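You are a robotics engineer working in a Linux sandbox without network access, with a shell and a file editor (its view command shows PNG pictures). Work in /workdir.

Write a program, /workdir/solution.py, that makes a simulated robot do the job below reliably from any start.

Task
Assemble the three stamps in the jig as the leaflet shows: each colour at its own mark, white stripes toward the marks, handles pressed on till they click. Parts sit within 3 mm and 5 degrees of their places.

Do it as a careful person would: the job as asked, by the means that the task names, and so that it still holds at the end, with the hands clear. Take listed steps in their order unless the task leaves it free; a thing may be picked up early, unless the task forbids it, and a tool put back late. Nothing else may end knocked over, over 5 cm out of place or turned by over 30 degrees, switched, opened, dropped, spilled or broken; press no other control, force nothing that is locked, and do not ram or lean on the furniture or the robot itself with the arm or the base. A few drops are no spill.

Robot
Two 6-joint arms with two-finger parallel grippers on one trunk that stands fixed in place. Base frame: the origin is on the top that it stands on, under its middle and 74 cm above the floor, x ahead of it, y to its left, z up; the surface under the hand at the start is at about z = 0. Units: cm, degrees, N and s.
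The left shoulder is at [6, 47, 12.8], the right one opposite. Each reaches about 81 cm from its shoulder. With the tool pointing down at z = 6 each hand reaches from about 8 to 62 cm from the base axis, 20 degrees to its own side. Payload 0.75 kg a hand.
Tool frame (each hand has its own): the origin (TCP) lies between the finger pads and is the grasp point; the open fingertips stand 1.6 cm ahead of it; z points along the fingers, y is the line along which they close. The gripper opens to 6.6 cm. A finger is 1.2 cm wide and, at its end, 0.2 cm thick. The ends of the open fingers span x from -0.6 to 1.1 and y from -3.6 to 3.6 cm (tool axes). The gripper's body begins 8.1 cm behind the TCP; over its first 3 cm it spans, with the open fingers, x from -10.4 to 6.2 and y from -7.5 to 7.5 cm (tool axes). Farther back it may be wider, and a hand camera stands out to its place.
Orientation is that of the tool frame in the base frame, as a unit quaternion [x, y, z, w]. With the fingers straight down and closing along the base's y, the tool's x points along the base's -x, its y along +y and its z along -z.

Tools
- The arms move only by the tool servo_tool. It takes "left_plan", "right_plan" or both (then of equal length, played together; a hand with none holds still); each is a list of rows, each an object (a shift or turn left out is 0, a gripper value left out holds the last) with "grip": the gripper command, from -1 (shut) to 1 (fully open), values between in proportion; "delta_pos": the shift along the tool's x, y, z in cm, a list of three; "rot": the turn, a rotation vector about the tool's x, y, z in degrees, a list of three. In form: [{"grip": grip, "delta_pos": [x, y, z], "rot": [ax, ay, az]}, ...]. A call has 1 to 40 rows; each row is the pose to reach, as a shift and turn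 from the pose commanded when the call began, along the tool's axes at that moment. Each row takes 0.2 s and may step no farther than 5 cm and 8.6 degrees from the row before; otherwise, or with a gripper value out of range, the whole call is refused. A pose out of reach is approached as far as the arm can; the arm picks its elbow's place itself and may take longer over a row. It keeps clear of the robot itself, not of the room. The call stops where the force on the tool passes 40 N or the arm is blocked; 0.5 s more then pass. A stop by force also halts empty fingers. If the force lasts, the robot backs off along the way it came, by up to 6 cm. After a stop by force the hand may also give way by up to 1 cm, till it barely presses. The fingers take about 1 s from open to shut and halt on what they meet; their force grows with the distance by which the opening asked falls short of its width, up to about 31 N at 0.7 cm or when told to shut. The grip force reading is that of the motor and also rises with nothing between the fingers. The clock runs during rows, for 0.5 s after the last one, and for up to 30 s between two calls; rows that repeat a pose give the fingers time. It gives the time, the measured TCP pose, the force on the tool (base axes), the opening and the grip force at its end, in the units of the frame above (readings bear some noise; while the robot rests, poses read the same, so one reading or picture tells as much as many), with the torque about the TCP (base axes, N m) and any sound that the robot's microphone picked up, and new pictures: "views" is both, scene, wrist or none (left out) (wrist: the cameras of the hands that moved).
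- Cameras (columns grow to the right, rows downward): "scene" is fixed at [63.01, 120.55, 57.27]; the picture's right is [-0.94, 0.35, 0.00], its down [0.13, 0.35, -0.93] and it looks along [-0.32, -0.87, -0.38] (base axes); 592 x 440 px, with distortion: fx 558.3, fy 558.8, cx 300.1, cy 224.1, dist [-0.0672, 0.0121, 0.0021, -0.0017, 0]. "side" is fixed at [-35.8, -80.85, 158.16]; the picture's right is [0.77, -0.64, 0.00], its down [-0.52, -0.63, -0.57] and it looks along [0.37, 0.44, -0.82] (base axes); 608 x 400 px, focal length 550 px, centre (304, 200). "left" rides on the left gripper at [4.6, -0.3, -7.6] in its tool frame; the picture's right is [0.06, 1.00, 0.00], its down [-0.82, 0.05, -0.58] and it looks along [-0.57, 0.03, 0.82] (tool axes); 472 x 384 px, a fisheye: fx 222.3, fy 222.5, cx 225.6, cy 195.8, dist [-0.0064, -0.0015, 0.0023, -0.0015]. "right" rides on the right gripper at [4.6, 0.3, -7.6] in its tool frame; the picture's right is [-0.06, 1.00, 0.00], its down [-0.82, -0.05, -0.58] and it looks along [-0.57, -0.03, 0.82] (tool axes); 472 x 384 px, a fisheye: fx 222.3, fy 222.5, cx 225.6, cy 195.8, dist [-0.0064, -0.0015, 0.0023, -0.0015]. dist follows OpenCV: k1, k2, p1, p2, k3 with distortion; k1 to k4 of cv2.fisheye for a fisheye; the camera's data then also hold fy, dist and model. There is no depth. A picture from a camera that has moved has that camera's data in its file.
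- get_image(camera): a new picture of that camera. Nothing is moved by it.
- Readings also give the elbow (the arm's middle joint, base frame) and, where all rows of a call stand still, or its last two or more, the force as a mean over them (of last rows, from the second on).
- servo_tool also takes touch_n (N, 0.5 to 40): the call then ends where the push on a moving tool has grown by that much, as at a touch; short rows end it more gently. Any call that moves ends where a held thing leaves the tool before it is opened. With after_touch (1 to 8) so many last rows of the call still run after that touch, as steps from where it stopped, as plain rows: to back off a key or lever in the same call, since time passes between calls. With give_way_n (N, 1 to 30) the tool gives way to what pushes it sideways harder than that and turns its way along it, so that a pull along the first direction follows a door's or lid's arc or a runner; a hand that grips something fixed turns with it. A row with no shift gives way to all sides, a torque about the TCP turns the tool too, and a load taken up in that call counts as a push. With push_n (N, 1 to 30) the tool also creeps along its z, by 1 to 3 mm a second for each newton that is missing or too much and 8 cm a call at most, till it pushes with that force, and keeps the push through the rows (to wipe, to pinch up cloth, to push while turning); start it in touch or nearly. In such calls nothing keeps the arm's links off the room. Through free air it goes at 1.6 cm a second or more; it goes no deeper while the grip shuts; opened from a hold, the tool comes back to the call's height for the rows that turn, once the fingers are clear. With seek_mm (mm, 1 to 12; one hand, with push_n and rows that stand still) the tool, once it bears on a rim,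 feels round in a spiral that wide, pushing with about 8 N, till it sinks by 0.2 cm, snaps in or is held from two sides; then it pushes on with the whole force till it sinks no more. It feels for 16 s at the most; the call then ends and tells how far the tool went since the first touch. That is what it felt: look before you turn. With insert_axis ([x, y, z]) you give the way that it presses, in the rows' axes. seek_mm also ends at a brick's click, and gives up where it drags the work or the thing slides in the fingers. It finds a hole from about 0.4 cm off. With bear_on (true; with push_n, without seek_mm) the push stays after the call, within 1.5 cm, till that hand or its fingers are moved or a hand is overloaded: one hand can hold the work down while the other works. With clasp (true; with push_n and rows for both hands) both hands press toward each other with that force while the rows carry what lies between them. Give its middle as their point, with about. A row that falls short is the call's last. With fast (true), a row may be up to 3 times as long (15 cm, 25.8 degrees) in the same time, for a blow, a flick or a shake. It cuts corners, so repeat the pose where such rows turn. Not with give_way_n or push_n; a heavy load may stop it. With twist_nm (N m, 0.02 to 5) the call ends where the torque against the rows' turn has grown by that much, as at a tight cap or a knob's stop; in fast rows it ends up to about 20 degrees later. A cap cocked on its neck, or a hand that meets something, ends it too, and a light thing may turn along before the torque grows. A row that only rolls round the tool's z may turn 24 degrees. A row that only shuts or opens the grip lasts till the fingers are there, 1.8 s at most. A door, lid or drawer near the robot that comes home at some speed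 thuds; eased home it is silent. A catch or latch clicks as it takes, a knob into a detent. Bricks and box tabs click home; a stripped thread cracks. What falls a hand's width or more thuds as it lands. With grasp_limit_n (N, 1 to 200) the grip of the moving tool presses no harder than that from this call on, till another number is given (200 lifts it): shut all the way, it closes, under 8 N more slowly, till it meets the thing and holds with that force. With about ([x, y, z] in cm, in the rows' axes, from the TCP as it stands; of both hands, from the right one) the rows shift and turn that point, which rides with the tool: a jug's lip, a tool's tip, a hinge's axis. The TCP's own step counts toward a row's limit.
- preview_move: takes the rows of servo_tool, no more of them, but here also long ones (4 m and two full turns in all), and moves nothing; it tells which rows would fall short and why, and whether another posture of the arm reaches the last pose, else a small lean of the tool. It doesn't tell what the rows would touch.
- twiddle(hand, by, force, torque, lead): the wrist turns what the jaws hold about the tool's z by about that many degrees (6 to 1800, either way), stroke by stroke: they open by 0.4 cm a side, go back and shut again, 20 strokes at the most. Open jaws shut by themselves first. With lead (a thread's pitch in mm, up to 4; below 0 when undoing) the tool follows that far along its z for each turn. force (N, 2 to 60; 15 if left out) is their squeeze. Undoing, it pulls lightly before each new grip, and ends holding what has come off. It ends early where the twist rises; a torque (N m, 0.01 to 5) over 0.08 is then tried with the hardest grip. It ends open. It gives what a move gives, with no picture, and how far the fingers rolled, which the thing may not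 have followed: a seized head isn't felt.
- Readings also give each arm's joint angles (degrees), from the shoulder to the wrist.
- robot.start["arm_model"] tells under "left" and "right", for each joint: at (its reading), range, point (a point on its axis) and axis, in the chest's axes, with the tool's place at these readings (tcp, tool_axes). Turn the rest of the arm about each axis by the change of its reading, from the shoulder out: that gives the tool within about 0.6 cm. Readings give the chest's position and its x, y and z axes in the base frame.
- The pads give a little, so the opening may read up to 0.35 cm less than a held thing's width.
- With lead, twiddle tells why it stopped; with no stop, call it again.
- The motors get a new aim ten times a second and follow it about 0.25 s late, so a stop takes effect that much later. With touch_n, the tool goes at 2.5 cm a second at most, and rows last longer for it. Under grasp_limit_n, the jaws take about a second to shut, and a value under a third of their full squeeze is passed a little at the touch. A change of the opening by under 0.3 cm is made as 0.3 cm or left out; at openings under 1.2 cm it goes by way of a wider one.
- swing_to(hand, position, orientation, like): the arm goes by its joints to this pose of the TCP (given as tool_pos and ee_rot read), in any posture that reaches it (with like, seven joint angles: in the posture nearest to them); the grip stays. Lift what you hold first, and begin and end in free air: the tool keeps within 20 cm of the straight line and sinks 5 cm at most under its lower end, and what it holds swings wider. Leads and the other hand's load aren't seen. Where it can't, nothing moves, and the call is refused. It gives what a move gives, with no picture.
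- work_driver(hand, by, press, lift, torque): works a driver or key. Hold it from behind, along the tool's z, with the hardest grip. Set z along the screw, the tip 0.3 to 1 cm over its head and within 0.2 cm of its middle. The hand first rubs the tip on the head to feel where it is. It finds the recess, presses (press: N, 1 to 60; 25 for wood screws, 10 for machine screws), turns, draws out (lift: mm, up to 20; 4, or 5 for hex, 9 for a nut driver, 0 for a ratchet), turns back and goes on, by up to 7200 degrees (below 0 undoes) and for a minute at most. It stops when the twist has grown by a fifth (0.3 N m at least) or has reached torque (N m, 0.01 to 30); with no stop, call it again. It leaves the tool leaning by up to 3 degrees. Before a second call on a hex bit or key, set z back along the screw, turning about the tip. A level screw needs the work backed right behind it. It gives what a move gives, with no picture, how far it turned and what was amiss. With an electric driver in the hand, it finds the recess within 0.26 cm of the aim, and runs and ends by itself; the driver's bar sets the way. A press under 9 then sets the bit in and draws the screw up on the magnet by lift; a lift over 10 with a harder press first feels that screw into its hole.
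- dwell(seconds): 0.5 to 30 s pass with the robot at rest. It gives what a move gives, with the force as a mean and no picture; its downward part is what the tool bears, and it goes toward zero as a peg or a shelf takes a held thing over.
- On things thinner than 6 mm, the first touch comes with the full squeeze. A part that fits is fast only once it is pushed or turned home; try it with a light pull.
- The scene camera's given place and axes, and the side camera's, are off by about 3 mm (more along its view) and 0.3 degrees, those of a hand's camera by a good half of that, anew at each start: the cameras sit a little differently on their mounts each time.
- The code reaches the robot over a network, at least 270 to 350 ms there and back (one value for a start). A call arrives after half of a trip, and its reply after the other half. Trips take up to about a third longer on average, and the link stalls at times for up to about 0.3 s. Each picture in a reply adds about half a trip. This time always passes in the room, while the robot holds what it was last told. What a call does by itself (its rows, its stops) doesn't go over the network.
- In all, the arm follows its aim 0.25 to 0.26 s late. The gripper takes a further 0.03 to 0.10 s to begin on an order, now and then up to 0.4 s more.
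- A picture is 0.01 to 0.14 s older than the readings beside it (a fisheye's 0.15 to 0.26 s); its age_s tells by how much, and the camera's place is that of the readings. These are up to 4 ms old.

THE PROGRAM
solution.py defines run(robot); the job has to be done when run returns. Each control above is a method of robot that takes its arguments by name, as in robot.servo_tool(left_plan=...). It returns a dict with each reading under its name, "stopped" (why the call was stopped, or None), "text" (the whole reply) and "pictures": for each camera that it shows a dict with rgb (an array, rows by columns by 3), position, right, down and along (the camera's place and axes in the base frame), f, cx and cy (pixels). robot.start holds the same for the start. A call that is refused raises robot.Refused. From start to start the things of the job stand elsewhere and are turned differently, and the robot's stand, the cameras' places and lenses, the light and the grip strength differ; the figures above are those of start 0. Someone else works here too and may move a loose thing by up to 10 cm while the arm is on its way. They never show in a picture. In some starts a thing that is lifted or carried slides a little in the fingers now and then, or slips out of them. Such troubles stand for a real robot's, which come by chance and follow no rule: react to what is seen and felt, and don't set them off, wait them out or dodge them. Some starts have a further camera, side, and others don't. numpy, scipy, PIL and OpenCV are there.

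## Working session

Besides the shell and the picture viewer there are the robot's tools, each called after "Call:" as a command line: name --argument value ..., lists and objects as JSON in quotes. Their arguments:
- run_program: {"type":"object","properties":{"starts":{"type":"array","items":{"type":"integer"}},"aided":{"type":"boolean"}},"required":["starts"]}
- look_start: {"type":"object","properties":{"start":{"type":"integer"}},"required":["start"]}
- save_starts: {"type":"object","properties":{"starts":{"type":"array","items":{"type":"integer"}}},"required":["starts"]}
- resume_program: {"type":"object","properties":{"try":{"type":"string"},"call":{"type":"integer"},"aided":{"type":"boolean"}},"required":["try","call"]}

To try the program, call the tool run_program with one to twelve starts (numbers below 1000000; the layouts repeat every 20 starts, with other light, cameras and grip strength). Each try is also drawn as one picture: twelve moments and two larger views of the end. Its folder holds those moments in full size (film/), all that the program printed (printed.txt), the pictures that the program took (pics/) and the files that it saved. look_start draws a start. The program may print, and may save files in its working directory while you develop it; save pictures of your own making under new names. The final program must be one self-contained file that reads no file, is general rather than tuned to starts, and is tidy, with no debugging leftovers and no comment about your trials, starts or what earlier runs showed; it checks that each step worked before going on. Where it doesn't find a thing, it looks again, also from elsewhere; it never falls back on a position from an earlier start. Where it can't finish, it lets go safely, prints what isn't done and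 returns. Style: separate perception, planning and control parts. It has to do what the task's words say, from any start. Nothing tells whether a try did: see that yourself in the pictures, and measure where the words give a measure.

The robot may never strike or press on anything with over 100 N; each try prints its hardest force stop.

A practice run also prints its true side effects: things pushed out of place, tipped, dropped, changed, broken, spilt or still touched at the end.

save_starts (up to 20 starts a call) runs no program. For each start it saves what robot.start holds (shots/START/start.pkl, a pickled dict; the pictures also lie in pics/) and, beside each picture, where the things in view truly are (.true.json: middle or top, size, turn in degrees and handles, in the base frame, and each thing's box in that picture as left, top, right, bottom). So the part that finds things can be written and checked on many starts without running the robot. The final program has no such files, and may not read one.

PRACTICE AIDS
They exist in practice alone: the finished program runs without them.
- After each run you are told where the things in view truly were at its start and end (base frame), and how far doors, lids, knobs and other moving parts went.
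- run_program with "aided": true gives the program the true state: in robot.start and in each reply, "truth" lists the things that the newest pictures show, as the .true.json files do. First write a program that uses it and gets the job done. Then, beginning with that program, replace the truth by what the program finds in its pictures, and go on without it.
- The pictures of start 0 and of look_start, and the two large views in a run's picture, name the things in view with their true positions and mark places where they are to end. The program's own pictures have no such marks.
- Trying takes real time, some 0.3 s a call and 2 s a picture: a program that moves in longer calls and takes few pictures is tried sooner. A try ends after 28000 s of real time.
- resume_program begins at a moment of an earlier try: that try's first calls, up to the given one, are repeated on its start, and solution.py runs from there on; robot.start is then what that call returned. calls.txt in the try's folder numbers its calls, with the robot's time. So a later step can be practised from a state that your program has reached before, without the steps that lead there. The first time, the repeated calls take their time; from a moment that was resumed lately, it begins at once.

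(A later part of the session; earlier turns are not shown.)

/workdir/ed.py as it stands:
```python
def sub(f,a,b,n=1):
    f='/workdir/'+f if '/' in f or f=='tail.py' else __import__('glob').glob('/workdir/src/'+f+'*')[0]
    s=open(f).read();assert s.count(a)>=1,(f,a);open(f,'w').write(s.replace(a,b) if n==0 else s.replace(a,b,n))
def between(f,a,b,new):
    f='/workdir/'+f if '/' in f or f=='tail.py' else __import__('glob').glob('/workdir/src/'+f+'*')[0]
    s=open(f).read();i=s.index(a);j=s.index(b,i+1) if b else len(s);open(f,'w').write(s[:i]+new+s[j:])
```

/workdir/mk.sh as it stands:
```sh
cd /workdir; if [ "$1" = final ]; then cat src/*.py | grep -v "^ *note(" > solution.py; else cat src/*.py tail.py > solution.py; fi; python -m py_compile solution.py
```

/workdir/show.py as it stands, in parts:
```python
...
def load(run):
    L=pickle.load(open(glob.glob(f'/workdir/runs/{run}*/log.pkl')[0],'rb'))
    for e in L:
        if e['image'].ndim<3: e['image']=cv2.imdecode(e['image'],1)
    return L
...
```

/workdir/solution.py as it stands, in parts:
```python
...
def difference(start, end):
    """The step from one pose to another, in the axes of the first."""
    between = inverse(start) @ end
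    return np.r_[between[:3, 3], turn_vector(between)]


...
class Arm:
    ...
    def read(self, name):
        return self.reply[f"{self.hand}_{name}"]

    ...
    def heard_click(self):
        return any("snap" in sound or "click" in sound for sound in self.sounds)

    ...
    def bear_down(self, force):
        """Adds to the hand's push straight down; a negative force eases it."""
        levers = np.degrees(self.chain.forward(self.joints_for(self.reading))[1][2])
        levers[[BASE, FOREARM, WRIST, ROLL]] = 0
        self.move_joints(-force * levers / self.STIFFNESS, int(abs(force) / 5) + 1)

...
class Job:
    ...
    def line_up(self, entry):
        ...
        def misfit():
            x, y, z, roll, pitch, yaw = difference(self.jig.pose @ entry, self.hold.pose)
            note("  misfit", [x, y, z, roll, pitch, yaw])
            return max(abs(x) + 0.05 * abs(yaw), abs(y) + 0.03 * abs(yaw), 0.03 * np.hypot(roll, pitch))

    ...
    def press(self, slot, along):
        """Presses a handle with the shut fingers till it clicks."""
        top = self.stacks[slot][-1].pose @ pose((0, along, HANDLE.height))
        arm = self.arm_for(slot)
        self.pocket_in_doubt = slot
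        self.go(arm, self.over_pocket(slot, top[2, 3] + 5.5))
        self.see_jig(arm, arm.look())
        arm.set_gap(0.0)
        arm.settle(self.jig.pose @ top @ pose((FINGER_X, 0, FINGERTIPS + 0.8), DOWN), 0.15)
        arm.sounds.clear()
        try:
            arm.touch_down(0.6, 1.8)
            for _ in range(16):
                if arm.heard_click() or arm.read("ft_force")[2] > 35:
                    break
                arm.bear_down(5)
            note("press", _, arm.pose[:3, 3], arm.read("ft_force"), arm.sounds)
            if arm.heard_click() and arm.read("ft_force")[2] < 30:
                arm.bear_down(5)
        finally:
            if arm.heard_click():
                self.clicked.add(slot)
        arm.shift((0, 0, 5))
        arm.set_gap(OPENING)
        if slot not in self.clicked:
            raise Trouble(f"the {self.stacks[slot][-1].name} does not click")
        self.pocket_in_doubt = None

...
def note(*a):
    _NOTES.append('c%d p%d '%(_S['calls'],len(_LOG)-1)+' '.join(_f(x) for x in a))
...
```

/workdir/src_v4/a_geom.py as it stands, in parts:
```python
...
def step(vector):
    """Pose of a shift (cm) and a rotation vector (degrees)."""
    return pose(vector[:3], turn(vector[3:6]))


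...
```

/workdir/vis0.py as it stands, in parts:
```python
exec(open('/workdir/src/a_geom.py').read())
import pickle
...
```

```bash
cd /workdir && tail -n 22 src/d*.py; grep -n "press" runs/033_start27[01]/notes.txt runs/033_start27[4579]/notes.txt | cut -c1-220
```

```text
    note("seat", miss, settled.support, part.support)
    if part.support > 0.4 and norm(miss[:2]) < part.kind.play and abs(miss[2]) < 0.3 and norm(miss[3:]) < 5:
        return miss
    miss = difference(seat, settled.pose)
    return miss if settled.support > max(0.4, part.support - 0.12) else None


def refit_stack(view, jig, stack, others):
    """Renews the places of the parts in one pocket, which have some play there; whether the uppermost shows."""
    placed = [Part(part.kind, part.colour, jig.pose @ part.pose) for part in stack]
    for index in range(len(stack) - 1, 0 if len(stack) > 1 else -1, -1):
        part, hiding = placed[index], [jig, *others, *placed[:index], *placed[index + 1:]]
        fit = fit_thing(view, part, None, hiding, (5, 3, 2), (0.15, 0.15, 0.02, 0.2, 0.2, 1.5))
        change = difference(part.pose, fit.pose)
        note("stack", part.name, change, fit.support, resemblance(view, part, hiding))
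        if fit.support > 0.45:
            stack[index].pose = stack[index].pose @ flat(*change[:2], 0, change[5])
            part.pose = jig.pose @ stack[index].pose
        missing = fit.support < 0.45 if part.kind is COVER else resemblance(view, part, hiding) < 0.55
        if part is placed[-1] and missing:
            return False
    return True
runs/033_start270/notes.txt:201:c464 p127 press 4 [35.12 -11.13 8.50] [-2.80 -4.60 13.50] [snap]
runs/033_start270/notes.txt:222:c511 p137 press 7 [34.80 -2.99 8.49] [-2.20 -4.80 15.60] [snap]
runs/033_start270/notes.txt:247:c579 p152 press 4 [34.78 5.59 8.76] [-4.40 6.70 11.60] [snap]
runs/033_start271/notes.txt:239:c574 p153 press 7 [34.85 -2.38 8.27] [-4.70 -8.80 16.00] [snap]
runs/033_start271/notes.txt:301:c619 p163 press 6 [34.66 4.85 8.77] [-5.80 8.90 18.10] [snap]
runs/033_start271/notes.txt:363:c663 p173 press 4 [34.96 -10.56 8.34] [2.00 0.90 19.20] [snap]
runs/033_start274/notes.txt:214:c471 p129 press 4 [34.79 -11.00 8.68] [-2.00 -2.00 18.30] [snap]
runs/033_start274/notes.txt:241:c563 p147 press 6 [34.90 -2.88 8.73] [3.10 3.80 21.00] [snap]
runs/033_start274/notes.txt:272:c622 p161 press 6 [35.16 5.06 8.36] [3.80 -6.00 19.70] [snap]
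runs/033_start275/notes.txt:190:c490 p129 press 9 [35.27 -3.10 8.25] [0.20 0.20 23.20] [snap]
runs/033_start275/notes.txt:207:c533 p139 press 3 [35.37 -11.33 8.31] [0.10 -1.80 19.80] [snap]
runs/033_start275/notes.txt:236:c607 p154 press 7 [34.70 4.63 8.52] [-1.40 3.70 21.20] [snap]
runs/033_start277/notes.txt:195:c464 p126 press 6 [35.20 -11.32 8.37] [0.70 -0.20 20.80] [snap]
runs/033_start277/notes.txt:227:c562 p145 press 7 [34.72 4.82 8.66] [0.00 0.40 22.30] [snap]
runs/033_start277/notes.txt:246:c610 p155 press 7 [35.11 -3.11 8.32] [-3.10 -5.10 18.80] [snap]
runs/033_start279/notes.txt:190:c469 p128 press 4 [34.91 -10.76 8.45] [-0.70 -1.20 17.30] [snap]
runs/033_start279/notes.txt:218:c559 p146 press 5 [35.14 5.53 8.63] [-0.90 1.70 15.00] [snap]
runs/033_start279/notes.txt:236:c605 p156 press 7 [34.65 -2.63 8.44] [-1.80 -3.50 18.70] [snap]
```

```bash
cd /workdir && sed -n 232,250p runs/033_start271/notes.txt | cut -c1-260; python - <<'E'
import glob
from PIL import Image, ImageDraw
ims=[]
for s in (265,268,272,273,276,278):
    f=sorted(glob.glob(f'runs/033_start{s}/pics/*.png'))
    for g in f[-2:]:
        im=Image.open(g).convert('RGB').resize((354,288)); ImageDraw.Draw(im).text((4,4),f'{s} {g.split("/")[-1]}',fill=(255,255,0)); ims.append(im)
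W=Image.new('RGB',(354*4,288*3))
for i,im in enumerate(ims): W.paste(im,(354*(i%4),288*(i//4)))
W.save('v/cut.png')
E
```

```text
c551 p149   misfit [0.01 -0.03 0.52 -0.03 -0.20 0.31]
c553 p150 held [-0.22 -0.01 -2.40 0.01 0.47 0.12] 0.87
c553 p150 sunk -0.18 [0.08 0.04 0.82 0.37 -0.53 0.27] [1.90 3.50 5.00]
c555 p151 held [-0.22 -0.01 -2.40 0.01 0.47 0.13] 0.86
c555 p151 in [0.09 0.02 0.01 0.50 -0.66 0.19] [5.70 8.40 11.60]
c559 p152 seat [0.08 0.01 0.07 -0.05 1.48 -0.02] 0.85 0.88
c574 p153 TEXT heard: snap
c574 p153 press 7 [34.85 -2.38 8.27] [-4.70 -8.80 16.00] [snap]
c575 p153 TEXT stops so far: 1, the hardest at 40 N | stopped in row 3 (right hand): the force on the tool passed its limit at 40 N (the readings are from after the stop); the commanded pose is now the measured one
c575 p153 TROUBLE stopped in row 3 (right hand): the force on the tool passed its limit at 40 N (the readings are from after the stop); the commanded pose is now the measured one [34.80 -2.39 8.36]
c576 p153 TEXT stops so far: 1, the hardest at 40 N
c577 p153 TEXT stops so far: 1, the hardest at 40 N
c578 p153 TEXT stops so far: 1, the hardest at 40 N
c579 p153 TEXT stops so far: 1, the hardest at 40 N
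c580 p153 TEXT stops so far: 1, the hardest at 40 N
c581 p153 TEXT stops so far: 1, the hardest at 40 N
c582 p153 TEXT stops so far: 1, the hardest at 40 N
c582 p154 take red handle 2 left 0 True 0.49 o/p/s 0 0 1.50 [14.61 -0.83 0.37] 1.40
c583 p154 TEXT stops so far: 1, the hardest at 40 N
```

View /workdir/v/cut.png

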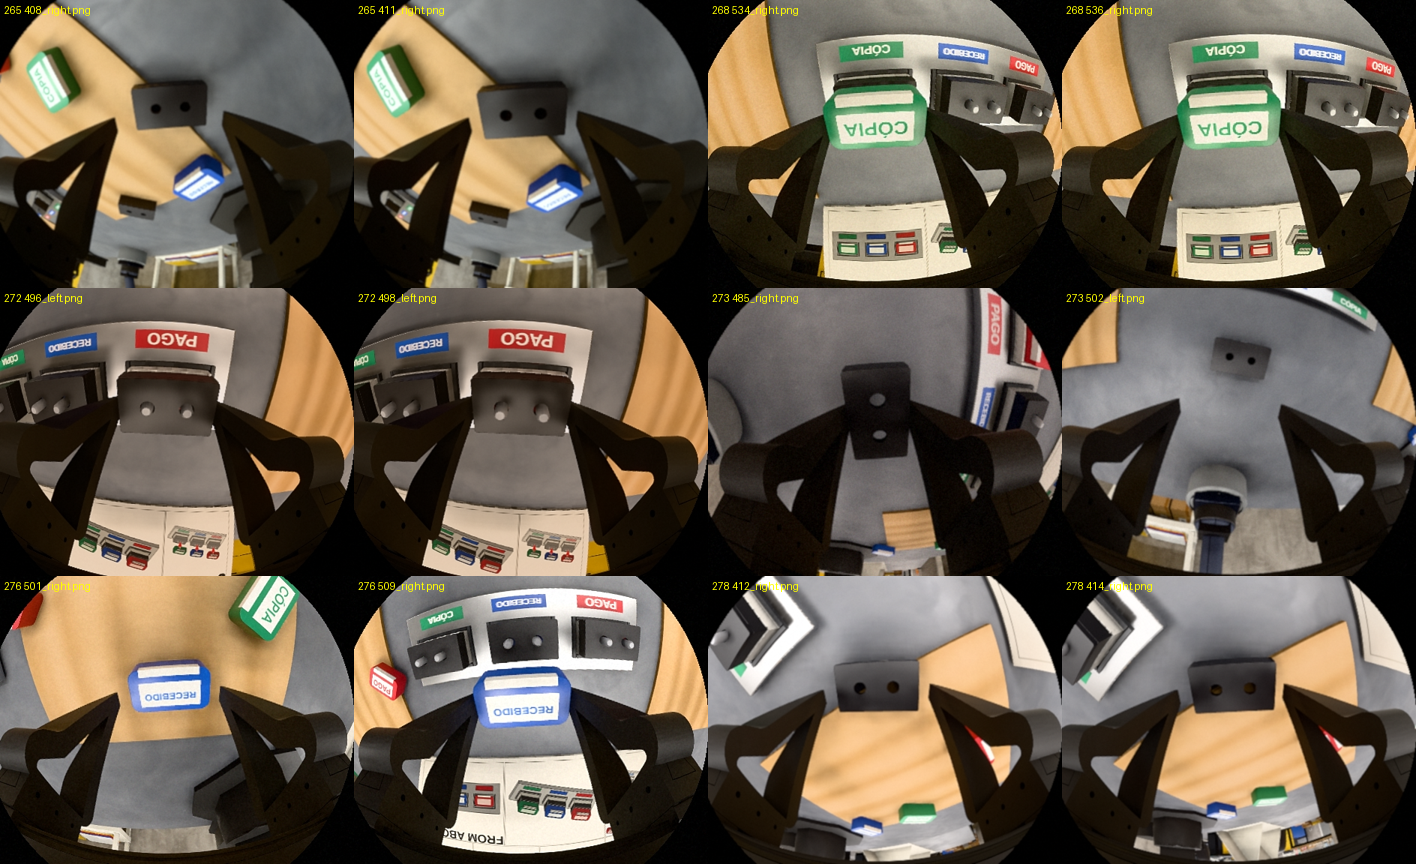

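```bash
cd /workdir && python - <<'E'
from ed import *
sub('g','''            if arm.heard_click() and arm.read("ft_force")[2] < 30:
                arm.bear_down(5)
''','')
E
sh mk.sh final && wc -l solution.py && grep -n "note\|truth\|open(\|pickle\|TODO\|start[0-9]" solution.py; awk 'length>120' solution.py | wc -l; python -m pyflakes solution.py 2>&1 | head; python - <<'E'
import re
s=open('/workdir/solution.py').read()
print('blank runs', [(m.start(), len(m.group())) for m in re.finditer(r'\n{4,}', s)])
names=re.findall(r'^\s*def (\w+)',s,re.M)+re.findall(r'^([A-Z_]{3,}) =',s,re.M)
print([n for n in set(names) if len(re.findall(r'\b'+n+r'\b',s))<2])
E
head -20 solution.py
```

```text
1918 solution.py
0
python3.13: No module named pyflakes
blank runs [(22491, 4)]
[]
import contextlib
import functools
import itertools
import re
from dataclasses import dataclass

import cv2
import numpy as np
from scipy import ndimage
from scipy.spatial.transform import Rotation

# ---------------------------------------------------------------- geometry
# Poses are 4 x 4 matrices, lengths are in cm.

DOWN = np.diag([-1.0, 1.0, -1.0])        # the hand straight down, its camera toward the robot


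def pose(position=(0, 0, 0), rotation=None):
    result = np.eye(4)
    result[:3, 3] = position
```

```bash
cd /workdir && python - <<'E'
s=open('src/a_geom.py').read()
doc='''"""Assembles three stamps in a jig: dust cover, die holder, housing and handle, each colour at its own mark.

Perception fits models of the things to the pictures of the hands' cameras, planning chooses grasps and places to
regrasp, control moves the arms, and the job at the end of the file puts these together and checks each step.
"""
'''
if not s.startswith('"""'): open('src/a_geom.py','w').write(doc+s)
s=open('src/d_find.py').read()
print(repr(s[:30])); print(repr(open('src/c_fit.py').read()[-30:]))
open('src/d_find.py','w').write('\n\n'+s.lstrip('\n'))
c=open('src/c_fit.py').read(); open('src/c_fit.py','w').write(c.rstrip('\n')+'\n')
E
sh mk.sh final; python - <<'E'
import ast,re
s=open('/workdir/solution.py').read()
print([(m.start(), len(m.group())) for m in re.finditer(r'\n{4,}', s)])
t=ast.parse(s)
for f in ast.walk(t):
    if isinstance(f,ast.FunctionDef):
        st={n.id for n in ast.walk(f) if isinstance(n,ast.Name) and isinstance(n.ctx,ast.Store)}|{a.arg for a in f.args.args}
        ld={n.id for n in ast.walk(f) if isinstance(n,ast.Name) and isinstance(n.ctx,ast.Load)}
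        un=st-ld-{'_','self'}
        if un: print(f.name,un)
E
md5sum solution.py; cp solution.py solution_v5.py; rm -rf src_v5; cp -r src src_v5
```

```text
'\n\n@dataclass(eq=False)\nclass P'
' agree.sum())\n    return fit\n\n'
[]
line_up {'z'}
misfit {'z'}
8329924f9d9692053b2baa67952f8444  solution.py
```

```bash
cd /workdir && python - <<'E'
from ed import *
sub('g','''            x, y, z, roll, pitch, yaw = difference(self.jig.pose @ entry, self.hold.pose)
            note("  misfit", [x, y, z, roll, pitch, yaw])''','''            x, y, _, roll, pitch, yaw = difference(self.jig.pose @ entry, self.hold.pose)
            note("  misfit", [x, y, _, roll, pitch, yaw])''')
E
sh mk.sh final; md5sum solution.py; cp solution.py solution_v5.py; rm -rf src_v5; cp -r src src_v5
```

```text
75d82339fb3c0a8aedd9381d29407ead  solution.py
```

Call:
run_program --starts '[285,288,293,292,296,298]'

```text
start 285: the program ran to its end; ended at 1301 s after 574 calls; force stops 0; side effects: none; picture: runs/034_start285/film.png
truly, at the start (base frame, cm): dust cover middle [6.1, 22.9, 0.8], turned 53.0 degrees; red die holder middle [30.8, 30.5, 2.7], turned -147.0 degrees; stamp housing middle [22.2, -31.3, 1.5], turned 38.0 degrees; dust cover middle [31.4, 14.3, 1.2], turned 102.0 degrees; blue die holder middle [35.4, 24.3, 2.7], turned 20.0 degrees; stamp housing middle [31.3, -46.5, 1.4], turned -129.0 degrees; dust cover middle [42.5, 25.9, 1.4], turned -169.0 degrees; green die holder middle [19.1, 34.2, 2.5], turned 102.0 degrees; stamp housing middle [30.7, -22.5, 1.5], turned 147.0 degrees; red stamp handle middle [51.0, -35.7, 1.6], turned 47.0 degrees; blue stamp handle middle [22.8, -42.9, 1.7], turned 101.0 degrees; green stamp handle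 middle [40.7, -40.7, 1.7], turned -23.0 degrees; stamp jig middle [34.0, -3.0, 1.0], turned -90.0 degrees; cover board middle [35.0, 27.5, 0.3], turned -90.0 degrees; stamp leaflet middle [61.4, -3.4, 13.3], turned -90.0 degrees; handle board middle [35.0, -33.5, 0.3], turned -90.0 degrees
truly, at the end (base frame, cm): dust cover middle [34.7, 5.3, 2.2], turned -90.0 degrees; red die holder middle [34.7, 5.3, 3.7], turned -90.0 degrees; stamp housing middle [34.7, 5.3, 3.8], turned 91.0 degrees; dust cover middle [34.7, -3.0, 2.2], turned -90.0 degrees; blue die holder middle [34.7, -3.1, 3.7], turned -90.0 degrees; stamp housing middle [34.6, -11.3, 3.8], turned 90.0 degrees; dust cover middle [34.7, -11.3, 2.2], turned -90.0 degrees; green die holder middle [34.7, -11.3, 3.7], turned -90.0 degrees; stamp housing middle [34.7, -3.1, 3.8], turned -90.0 degrees; red stamp handle middle [34.7, 5.3, 5.8], turned -89.0 degrees; blue stamp handle middle [34.7, -3.1, 5.8], turned -91.0 degrees; green stamp handle middle [34.7, -11.3, 5.8], turned -90.0 degrees; cover board middle [35.0, 27.5, 0.3], turned -90.0 degrees; handle board middle [35.0, -33.5, 0.3], turned -90.0 degrees; printed yellow t-shirt middle [32.1, 51.3, 3.2], its own corners (two of the hem, then the upper outer ends) [[32.5, 43.4, 0.1], [31.7, 50.6, 0.1], [41.9, 56.2, 0.1], [24.4, 45.8, 0.1]], the middle of its top edge [34.3, 59.7, 0.5], 20% lying open; stamp jig middle [34.0, -3.0, 1.0], turned -90.0 degrees
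The green stamp is done.
The blue stamp is done.
The red stamp is done.

start 288: the program ran to its end; ended at 1407 s after 655 calls; force stops 0; side effects: none; picture: runs/034_start288/film.png
truly, at the start (base frame, cm): dust cover middle [22.9, 28.3, 1.4], turned -114.0 degrees; red die holder middle [29.8, 47.2, 2.7], turned -35.0 degrees; stamp housing middle [18.2, -19.1, 1.3], turned -61.0 degrees; dust cover middle [46.1, 32.8, 1.4], turned 128.0 degrees; blue die holder middle [38.7, 30.6, 2.7], turned 162.0 degrees; stamp housing middle [42.0, -12.9, 1.5], turned 87.0 degrees; dust cover middle [50.6, 43.6, 1.2], turned 118.0 degrees; green die holder middle [18.6, 43.8, 2.4], turned 93.0 degrees; stamp housing middle [34.0, -10.1, 1.4], turned -102.0 degrees; red stamp handle middle [39.0, -35.4, 1.7], turned 163.0 degrees; blue stamp handle middle [16.4, -30.1, 1.1], turned 80.0 degrees; green stamp handle middle [36.4, -27.0, 1.7], turned 34.0 degrees; cover board middle [35.0, 37.5, 0.3], turned -90.0 degrees; handle board middle [35.0, -23.5, 0.3], turned -90.0 degrees; printed yellow t-shirt middle [32.1, 61.3, 3.2], its own corners (two of the hem, then the upper outer ends) [[32.5, 53.4, 0.1], [31.7, 60.6, 0.1], [41.9, 66.2, 0.1], [24.4, 55.8, 0.1]], the middle of its top edge [34.3, 69.7, 0.5], 20% lying open; stamp leaflet middle [61.5, 10.2, 13.3], turned -89.0 degrees
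truly, at the end (base frame, cm): dust cover middle [34.7, 7.1, 2.2], turned 90.0 degrees; red die holder middle [34.7, 15.3, 3.7], turned -90.0 degrees; stamp housing middle [34.7, -1.3, 3.8], turned 89.0 degrees; dust cover middle [34.7, 15.2, 2.2], turned -90.0 degrees; blue die holder middle [34.8, 7.1, 3.7], turned -90.0 degrees; stamp housing middle [34.7, 15.3, 3.8], turned -90.0 degrees; dust cover middle [34.7, -1.3, 2.2], turned -90.0 degrees; green die holder middle [34.7, -1.3, 3.7], turned -90.0 degrees; stamp housing middle [34.7, 7.1, 3.8], turned 90.0 degrees; red stamp handle middle [34.7, 15.3, 5.8], turned -90.0 degrees; blue stamp handle middle [34.8, 7.1, 5.8], turned -90.0 degrees; green stamp handle middle [34.7, -1.3, 5.8], turned -91.0 degrees; handle board middle [35.0, -23.5, 0.3], turned -90.0 degrees; cover board middle [35.0, 37.5, 0.3], turned -90.0 degrees; stamp jig middle [34.0, 7.0, 1.0], turned -90.0 degrees; printed yellow t-shirt middle [32.1, 61.3, 3.2], its own corners (two of the hem, then the upper outer ends) [[32.5, 53.4, 0.1], [31.7, 60.6, 0.1], [41.9, 66.2, 0.1], [24.4, 55.8, 0.1]], the middle of its top edge [34.3, 69.7, 0.5], 20% lying open
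The green stamp is done.
The blue stamp is done.
The red stamp is done.

start 293: the program ran to its end; ended at 1320 s after 609 calls; force stops 0; side effects: none; picture: runs/034_start293/film.png
truly, at the start (base frame, cm): dust cover middle [6.6, 20.4, 0.8], turned 163.0 degrees; red die holder middle [34.4, 34.4, 2.7], turned -76.0 degrees; stamp housing middle [27.2, -28.6, 1.5], turned -131.0 degrees; dust cover middle [50.4, 37.2, 1.3], turned 127.0 degrees; blue die holder middle [34.8, 18.1, 2.7], turned 112.0 degrees; stamp housing middle [31.6, -20.7, 1.5], turned 114.0 degrees; dust cover middle [41.5, 22.8, 1.4], turned -112.0 degrees; green die holder middle [22.0, 19.8, 2.7], turned 144.0 degrees; stamp housing middle [48.3, -40.7, 1.5], turned 10.0 degrees; red stamp handle middle [50.8, -47.0, 1.5], turned 173.0 degrees; blue stamp handle middle [18.9, -41.3, 1.5], turned 154.0 degrees; green stamp handle middle [35.2, -42.4, 1.7], turned 134.0 degrees; stamp jig middle [34.0, -3.0, 1.0], turned -90.0 degrees; cover board middle [35.0, 27.5, 0.3], turned -90.0 degrees; stamp leaflet middle [62.2, -4.1, 13.3], turned -90.0 degrees; handle board middle [35.0, -33.5, 0.3], turned -90.0 degrees
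truly, at the end (base frame, cm): dust cover middle [34.7, 5.3, 2.2], turned 90.0 degrees; red die holder middle [34.8, 5.3, 3.7], turned -90.0 degrees; stamp housing middle [34.7, -11.3, 3.8], turned 90.0 degrees; dust cover middle [34.7, -11.3, 2.2], turned 90.0 degrees; blue die holder middle [34.8, -3.1, 3.7], turned -90.0 degrees; stamp housing middle [34.7, 5.3, 3.8], turned -90.0 degrees; dust cover middle [34.7, -3.1, 2.2], turned 90.0 degrees; green die holder middle [34.7, -11.3, 3.7], turned -90.0 degrees; stamp housing middle [34.7, -3.1, 3.8], turned -90.0 degrees; red stamp handle middle [34.8, 5.3, 5.8], turned -90.0 degrees; blue stamp handle middle [34.8, -3.1, 5.8], turned -90.0 degrees; green stamp handle middle [34.7, -11.3, 5.8], turned -90.0 degrees; handle board middle [35.0, -33.5, 0.3], turned -90.0 degrees; cover board middle [35.0, 27.5, 0.3], turned -90.0 degrees; printed yellow t-shirt middle [32.1, 51.3, 3.2], its own corners (two of the hem, then the upper outer ends) [[32.5, 43.4, 0.1], [31.7, 50.6, 0.1], [41.9, 56.2, 0.1], [24.4, 45.8, 0.1]], the middle of its top edge [34.3, 59.7, 0.5], 20% lying open; stamp jig middle [34.0, -3.0, 1.0], turned -90.0 degrees
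Trouble: the dust cover is no longer under the hand.
The green stamp is done.
The blue stamp is done.
The red stamp is done.

start 292: the program ran to its end; ended at 1273 s after 583 calls; force stops 0; side effects: none; picture: runs/034_start292/film.png
truly, at the start (base frame, cm): dust cover middle [11.0, 28.7, 0.8], turned -84.0 degrees; red die holder middle [36.0, 21.8, 2.7], turned 177.0 degrees; stamp housing middle [15.8, -22.7, 0.9], turned 110.0 degrees; dust cover middle [48.5, 24.2, 1.4], turned 48.0 degrees; blue die holder middle [30.8, 36.1, 2.7], turned 166.0 degrees; stamp housing middle [47.9, -41.4, 1.5], turned -2.0 degrees; dust cover middle [27.3, 14.0, 1.1], turned 176.0 degrees; green die holder middle [12.4, 18.9, 2.1], turned -170.0 degrees; stamp housing middle [44.2, -20.6, 1.5], turned 89.0 degrees; red stamp handle middle [40.8, -45.8, 1.7], turned 105.0 degrees; blue stamp handle middle [18.6, -37.5, 1.5], turned -164.0 degrees; green stamp handle middle [33.2, -43.3, 1.7], turned -46.0 degrees; cover board middle [35.0, 27.5, 0.3], turned -90.0 degrees; stamp jig middle [34.0, -3.0, 1.0], turned -90.0 degrees; handle board middle [35.0, -33.5, 0.3], turned -90.0 degrees; stamp leaflet middle [61.8, -4.6, 13.3], turned -92.0 degrees
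truly, at the end (base frame, cm): dust cover middle [34.7, -3.1, 2.2], turned 90.0 degrees; red die holder middle [34.8, 5.3, 3.7], turned -90.0 degrees; stamp housing middle [34.7, -11.3, 3.8], turned -90.0 degrees; dust cover middle [34.7, -11.2, 2.2], turned -90.0 degrees; blue die holder middle [34.7, -3.1, 3.7], turned -90.0 degrees; stamp housing middle [34.7, -3.1, 3.8], turned 90.0 degrees; dust cover middle [34.7, 5.3, 2.2], turned 90.0 degrees; green die holder middle [34.7, -11.3, 3.7], turned -90.0 degrees; stamp housing middle [34.7, 5.3, 3.8], turned -90.0 degrees; red stamp handle middle [34.8, 5.3, 5.8], turned -90.0 degrees; blue stamp handle middle [34.7, -3.1, 5.8], turned -90.0 degrees; green stamp handle middle [34.7, -11.3, 5.8], turned -90.0 degrees; cover board middle [35.0, 27.5, 0.3], turned -90.0 degrees; handle board middle [35.0, -33.5, 0.3], turned -90.0 degrees; printed yellow t-shirt middle [32.1, 51.3, 3.2], its own corners (two of the hem, then the upper outer ends) [[32.5, 43.4, 0.1], [31.7, 50.6, 0.1], [41.9, 56.2, 0.1], [24.4, 45.8, 0.1]], the middle of its top edge [34.3, 59.7, 0.5], 20% lying open; stamp jig middle [34.0, -3.0, 1.0], turned -90.0 degrees
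The green stamp is done.
The blue stamp is done.
The red stamp is done.

start 296: the program ran to its end; ended at 1241 s after 571 calls; force stops 0; side effects: none; picture: runs/034_start296/film.png
truly, at the start (base frame, cm): dust cover middle [24.0, 20.8, 1.4], turned 178.0 degrees; red die holder middle [43.5, 15.1, 2.7], turned -71.0 degrees; stamp housing middle [13.9, -25.9, 0.9], turned 67.0 degrees; dust cover middle [49.4, 33.7, 1.4], turned 122.0 degrees; blue die holder middle [41.3, 35.0, 2.7], turned -123.0 degrees; stamp housing middle [34.2, -33.0, 1.5], turned -3.0 degrees; dust cover middle [42.2, 26.0, 1.4], turned -173.0 degrees; green die holder middle [15.0, 22.0, 2.1], turned 95.0 degrees; stamp housing middle [47.6, -38.4, 1.5], turned 39.0 degrees; red stamp handle middle [36.2, -21.7, 1.7], turned -129.0 degrees; blue stamp handle middle [26.2, -34.4, 1.7], turned 90.0 degrees; green stamp handle middle [32.7, -41.7, 1.7], turned 148.0 degrees; stamp jig middle [34.0, -3.0, 1.0], turned -90.0 degrees; stamp leaflet middle [61.7, -2.6, 13.3], turned -91.0 degrees; cover board middle [35.0, 27.5, 0.3], turned -90.0 degrees; handle board middle [35.0, -33.5, 0.3], turned -90.0 degrees
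truly, at the end (base frame, cm): dust cover middle [34.7, 5.2, 2.2], turned 90.0 degrees; red die holder middle [34.7, 5.3, 3.7], turned -90.0 degrees; stamp housing middle [34.6, -11.3, 3.8], turned -90.0 degrees; dust cover middle [34.7, -11.3, 2.2], turned -90.0 degrees; blue die holder middle [34.7, -3.1, 3.7], turned -90.0 degrees; stamp housing middle [34.7, -3.1, 3.8], turned 90.0 degrees; dust cover middle [34.7, -3.1, 2.2], turned -90.0 degrees; green die holder middle [34.7, -11.3, 3.7], turned -90.0 degrees; stamp housing middle [34.6, 5.3, 3.8], turned 90.0 degrees; red stamp handle middle [34.7, 5.3, 5.8], turned -89.0 degrees; blue stamp handle middle [34.7, -3.1, 5.8], turned -91.0 degrees; green stamp handle middle [34.7, -11.3, 5.8], turned -91.0 degrees; cover board middle [35.0, 27.5, 0.3], turned -90.0 degrees; handle board middle [35.0, -33.5, 0.3], turned -90.0 degrees; printed yellow t-shirt middle [32.1, 51.3, 3.2], its own corners (two of the hem, then the upper outer ends) [[32.5, 43.4, 0.1], [31.7, 50.6, 0.1], [41.9, 56.2, 0.1], [24.4, 45.8, 0.1]], the middle of its top edge [34.3, 59.7, 0.5], 20% lying open; stamp jig middle [34.0, -3.0, 1.0], turned -90.0 degrees
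The green stamp is done.
The blue stamp is done.
The red stamp is done.

start 298: the program ran to its end; ended at 1335 s after 597 calls; force stops 1, the hardest at 40 N; side effects: none; picture: runs/034_start298/film.png
truly, at the start (base frame, cm): dust cover middle [20.6, 25.2, 1.4], turned -142.0 degrees; red die holder middle [29.0, 22.4, 2.7], turned -73.0 degrees; stamp housing middle [26.0, -23.4, 1.5], turned 26.0 degrees; dust cover middle [31.0, 31.5, 1.4], turned 110.0 degrees; blue die holder middle [24.0, 14.3, 2.5], turned -132.0 degrees; stamp housing middle [39.5, -21.7, 1.5], turned 151.0 degrees; dust cover middle [39.8, 21.6, 1.4], turned -90.0 degrees; green die holder middle [21.5, 37.2, 2.7], turned 84.0 degrees; stamp housing middle [37.7, -31.6, 1.5], turned 75.0 degrees; red stamp handle middle [44.3, -32.7, 1.7], turned 101.0 degrees; blue stamp handle middle [23.6, -42.8, 1.7], turned 103.0 degrees; green stamp handle middle [33.6, -42.4, 1.7], turned -45.0 degrees; stamp jig middle [34.0, -3.0, 1.0], turned -90.0 degrees; stamp leaflet middle [61.7, -5.8, 13.3], turned -92.0 degrees; cover board middle [35.0, 27.5, 0.3], turned -90.0 degrees; handle board middle [35.0, -34.4, 0.3], turned -90.0 degrees
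truly, at the end (base frame, cm): dust cover middle [34.8, 5.1, 2.2], turned -90.0 degrees; red die holder middle [34.7, 5.2, 3.7], turned -90.0 degrees; stamp housing middle [34.7, -11.3, 3.8], turned 90.0 degrees; dust cover middle [34.7, -11.3, 2.2], turned -90.0 degrees; blue die holder middle [34.8, -3.1, 3.7], turned -90.0 degrees; stamp housing middle [34.8, 5.2, 3.8], turned -89.0 degrees; dust cover middle [34.7, -3.1, 2.2], turned 90.0 degrees; green die holder middle [34.7, -11.3, 3.7], turned -90.0 degrees; stamp housing middle [34.8, -3.0, 3.8], turned -90.0 degrees; red stamp handle middle [34.7, 5.2, 5.8], turned -90.0 degrees; blue stamp handle middle [34.8, -3.1, 5.8], turned -91.0 degrees; green stamp handle middle [34.7, -11.3, 5.8], turned -91.0 degrees; cover board middle [35.0, 27.5, 0.3], turned -90.0 degrees; handle board middle [35.0, -34.4, 0.3], turned -90.0 degrees; printed yellow t-shirt middle [32.1, 51.3, 3.2], its own corners (two of the hem, then the upper outer ends) [[32.5, 43.4, 0.1], [31.7, 50.6, 0.1], [41.9, 56.2, 0.1], [24.4, 45.8, 0.1]], the middle of its top edge [34.3, 59.7, 0.5], 20% lying open; stamp jig middle [34.0, -3.0, 1.0], turned -90.0 degrees
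Trouble: stopped in row 1 (left hand): the force on the tool passed its limit at 40 N (the readings are from after the stop); the commanded pose is now the measured one.
The green stamp is done.
The blue stamp is done.
The red stamp is done.
```

```bash
cd /workdir; grep -n -i "stop" runs/034_start298/calls.txt | head -5 | cut -c1-400; head -3 runs/034_start298/calls.txt | cut -c1-300; wc -l runs/034_start298/calls.txt
```

```text
1 1.5 s swing_to
2 3.9 s swing_to
3 7.2 s servo_tool
597 runs/034_start298/calls.txt
```

View /workdir/runs/034_start298/film.png

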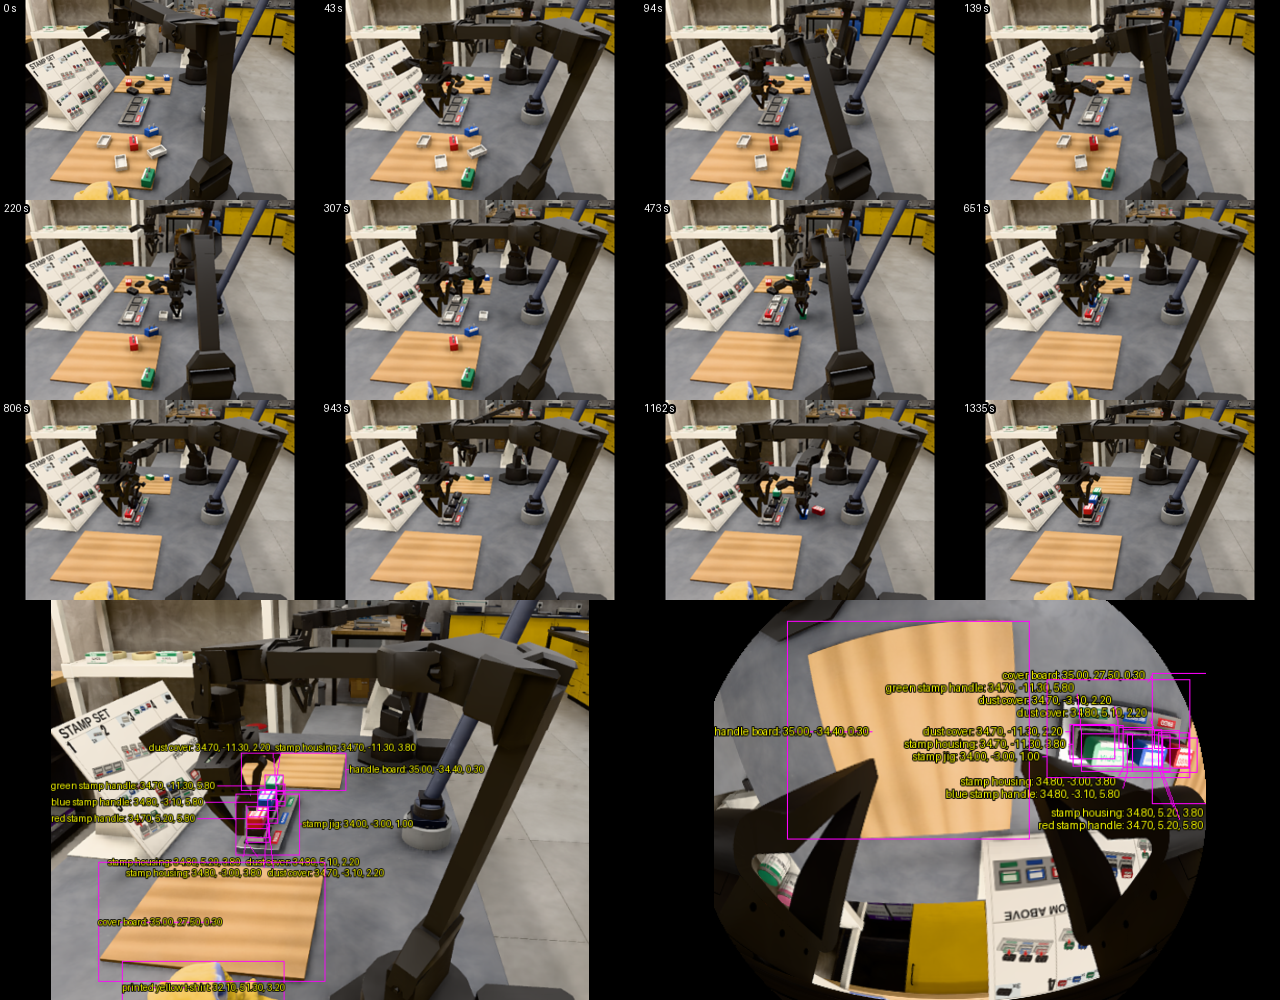

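```bash
cd /workdir && python - <<'E'
import glob,json,os
calls={int(l.split()[0]):l.split() for l in open('runs/034_start298/calls.txt')}
print([ (k,v[1]) for k,v in calls.items() if v[-1]!='servo_tool'])
fs=sorted(glob.glob('runs/034_start298/pics/*.json'))
print(list(json.load(open(fs[10])).keys()))
for f in fs[-45:]:
    d=json.load(open(f)); print(os.path.basename(f),[round(x,1) for x in d['position']])
E
```

```text
[(1, '1.5'), (2, '3.9'), (6, '13.0'), (10, '22.1'), (20, '44.2'), (30, '67.3'), (33, '73.5'), (107, '236.0'), (165, '370.4'), (195, '439.2'), (241, '540.4'), (384, '873.5'), (412, '938.3'), (457, '1033.2'), (545, '1226.0'), (594, '1327.8'), (597, '1334.8')]
['position', 'right', 'down', 'along', 'f', 'cx', 'cy', 'fy', 'dist', 'model', 'age_s']
452_left.json [32.3, 4.8, 17.7]
454_left.json [29.8, 4.3, 14.6]
456_left.json [29.8, 4.3, 14.1]
458_left.json [29.8, 4.3, 13.4]
460_left.json [29.7, 4.3, 12.3]
464_left.json [32.5, 4.4, 16.5]
469_right.json [31.8, -45.3, 19.1]
472_right.json [30.6, -45.4, 14.5]
474_right.json [30.4, -45.4, 12.6]
480_right.json [32.6, -11.3, 17.6]
482_right.json [30.4, -11.0, 16.4]
486_right.json [30.5, -10.9, 16.2]
488_right.json [30.5, -10.9, 14.7]
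490_right.json [30.5, -10.9, 14.6]
495_right.json [33.0, -11.0, 19.2]
497_right.json [33.0, -11.1, 19.2]
512_right.json [20.9, -43.7, 18.7]
516_right.json [19.4, -43.7, 14.3]
520_right.json [19.3, -43.8, 12.6]
526_right.json [25.1, -0.3, 13.8]
537_right.json [40.9, -33.1, 18.5]
540_right.json [39.9, -33.4, 14.4]
543_right.json [40.0, -33.4, 12.6]
551_right.json [17.5, -0.6, 13.8]
562_right.json [17.7, 0.2, 18.2]
565_right.json [16.7, 0.1, 13.9]
567_right.json [16.6, 0.0, 11.9]
573_right.json [32.9, -3.1, 18.9]
575_right.json [30.4, -2.9, 16.3]
578_right.json [30.2, -2.7, 16.4]
580_right.json [30.1, -2.8, 15.5]
582_right.json [30.1, -2.8, 15.2]
586_right.json [33.1, -3.0, 19.2]
588_right.json [33.1, -3.0, 19.2]
608_left.json [13.3, -6.9, 18.1]
611_left.json [11.8, -8.1, 14.1]
613_left.json [11.9, -8.2, 12.1]
619_left.json [32.2, 4.8, 19.0]
621_left.json [29.7, 4.3, 15.9]
626_left.json [29.5, 4.3, 15.7]
629_left.json [29.4, 4.2, 15.6]
632_left.json [29.3, 4.3, 14.6]
634_left.json [29.3, 4.3, 14.1]
638_left.json [32.1, 4.3, 18.7]
640_left.json [32.2, 4.3, 18.8]
```

```bash
cd /workdir && tail -22 runs/034_start298/calls.txt | tr '\n' ';'; echo; tail -22 runs/034_start296/calls.txt | tr '\n' ';'; md5sum solution.py
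```

```text
576 1300.9 s servo_tool;577 1302.0 s servo_tool;578 1304.1 s servo_tool;579 1305.2 s servo_tool;580 1307.9 s servo_tool;581 1311.2 s servo_tool;582 1312.4 s servo_tool;583 1313.5 s servo_tool;584 1314.5 s servo_tool;585 1315.6 s servo_tool;586 1317.1 s servo_tool;587 1318.5 s servo_tool;588 1320.0 s servo_tool;589 1321.5 s servo_tool;590 1323.0 s servo_tool;591 1324.4 s servo_tool;592 1325.4 s servo_tool;593 1326.6 s servo_tool;594 1327.8 s swing_to;595 1330.4 s servo_tool;596 1333.7 s servo_tool;597 1334.8 s swing_to;
550 1203.0 s servo_tool;551 1204.0 s servo_tool;552 1206.1 s servo_tool;553 1207.1 s servo_tool;554 1209.8 s servo_tool;555 1213.0 s servo_tool;556 1216.2 s servo_tool;557 1219.4 s servo_tool;558 1220.7 s servo_tool;559 1221.7 s servo_tool;560 1222.7 s servo_tool;561 1223.7 s servo_tool;562 1225.2 s servo_tool;563 1226.6 s servo_tool;564 1228.0 s servo_tool;565 1229.4 s servo_tool;566 1230.9 s servo_tool;567 1232.3 s servo_tool;568 1233.9 s servo_tool;569 1236.8 s servo_tool;570 1240.0 s servo_tool;571 1241.0 s swing_to;75d82339fb3c0a8aedd9381d29407ead  solution.py
```

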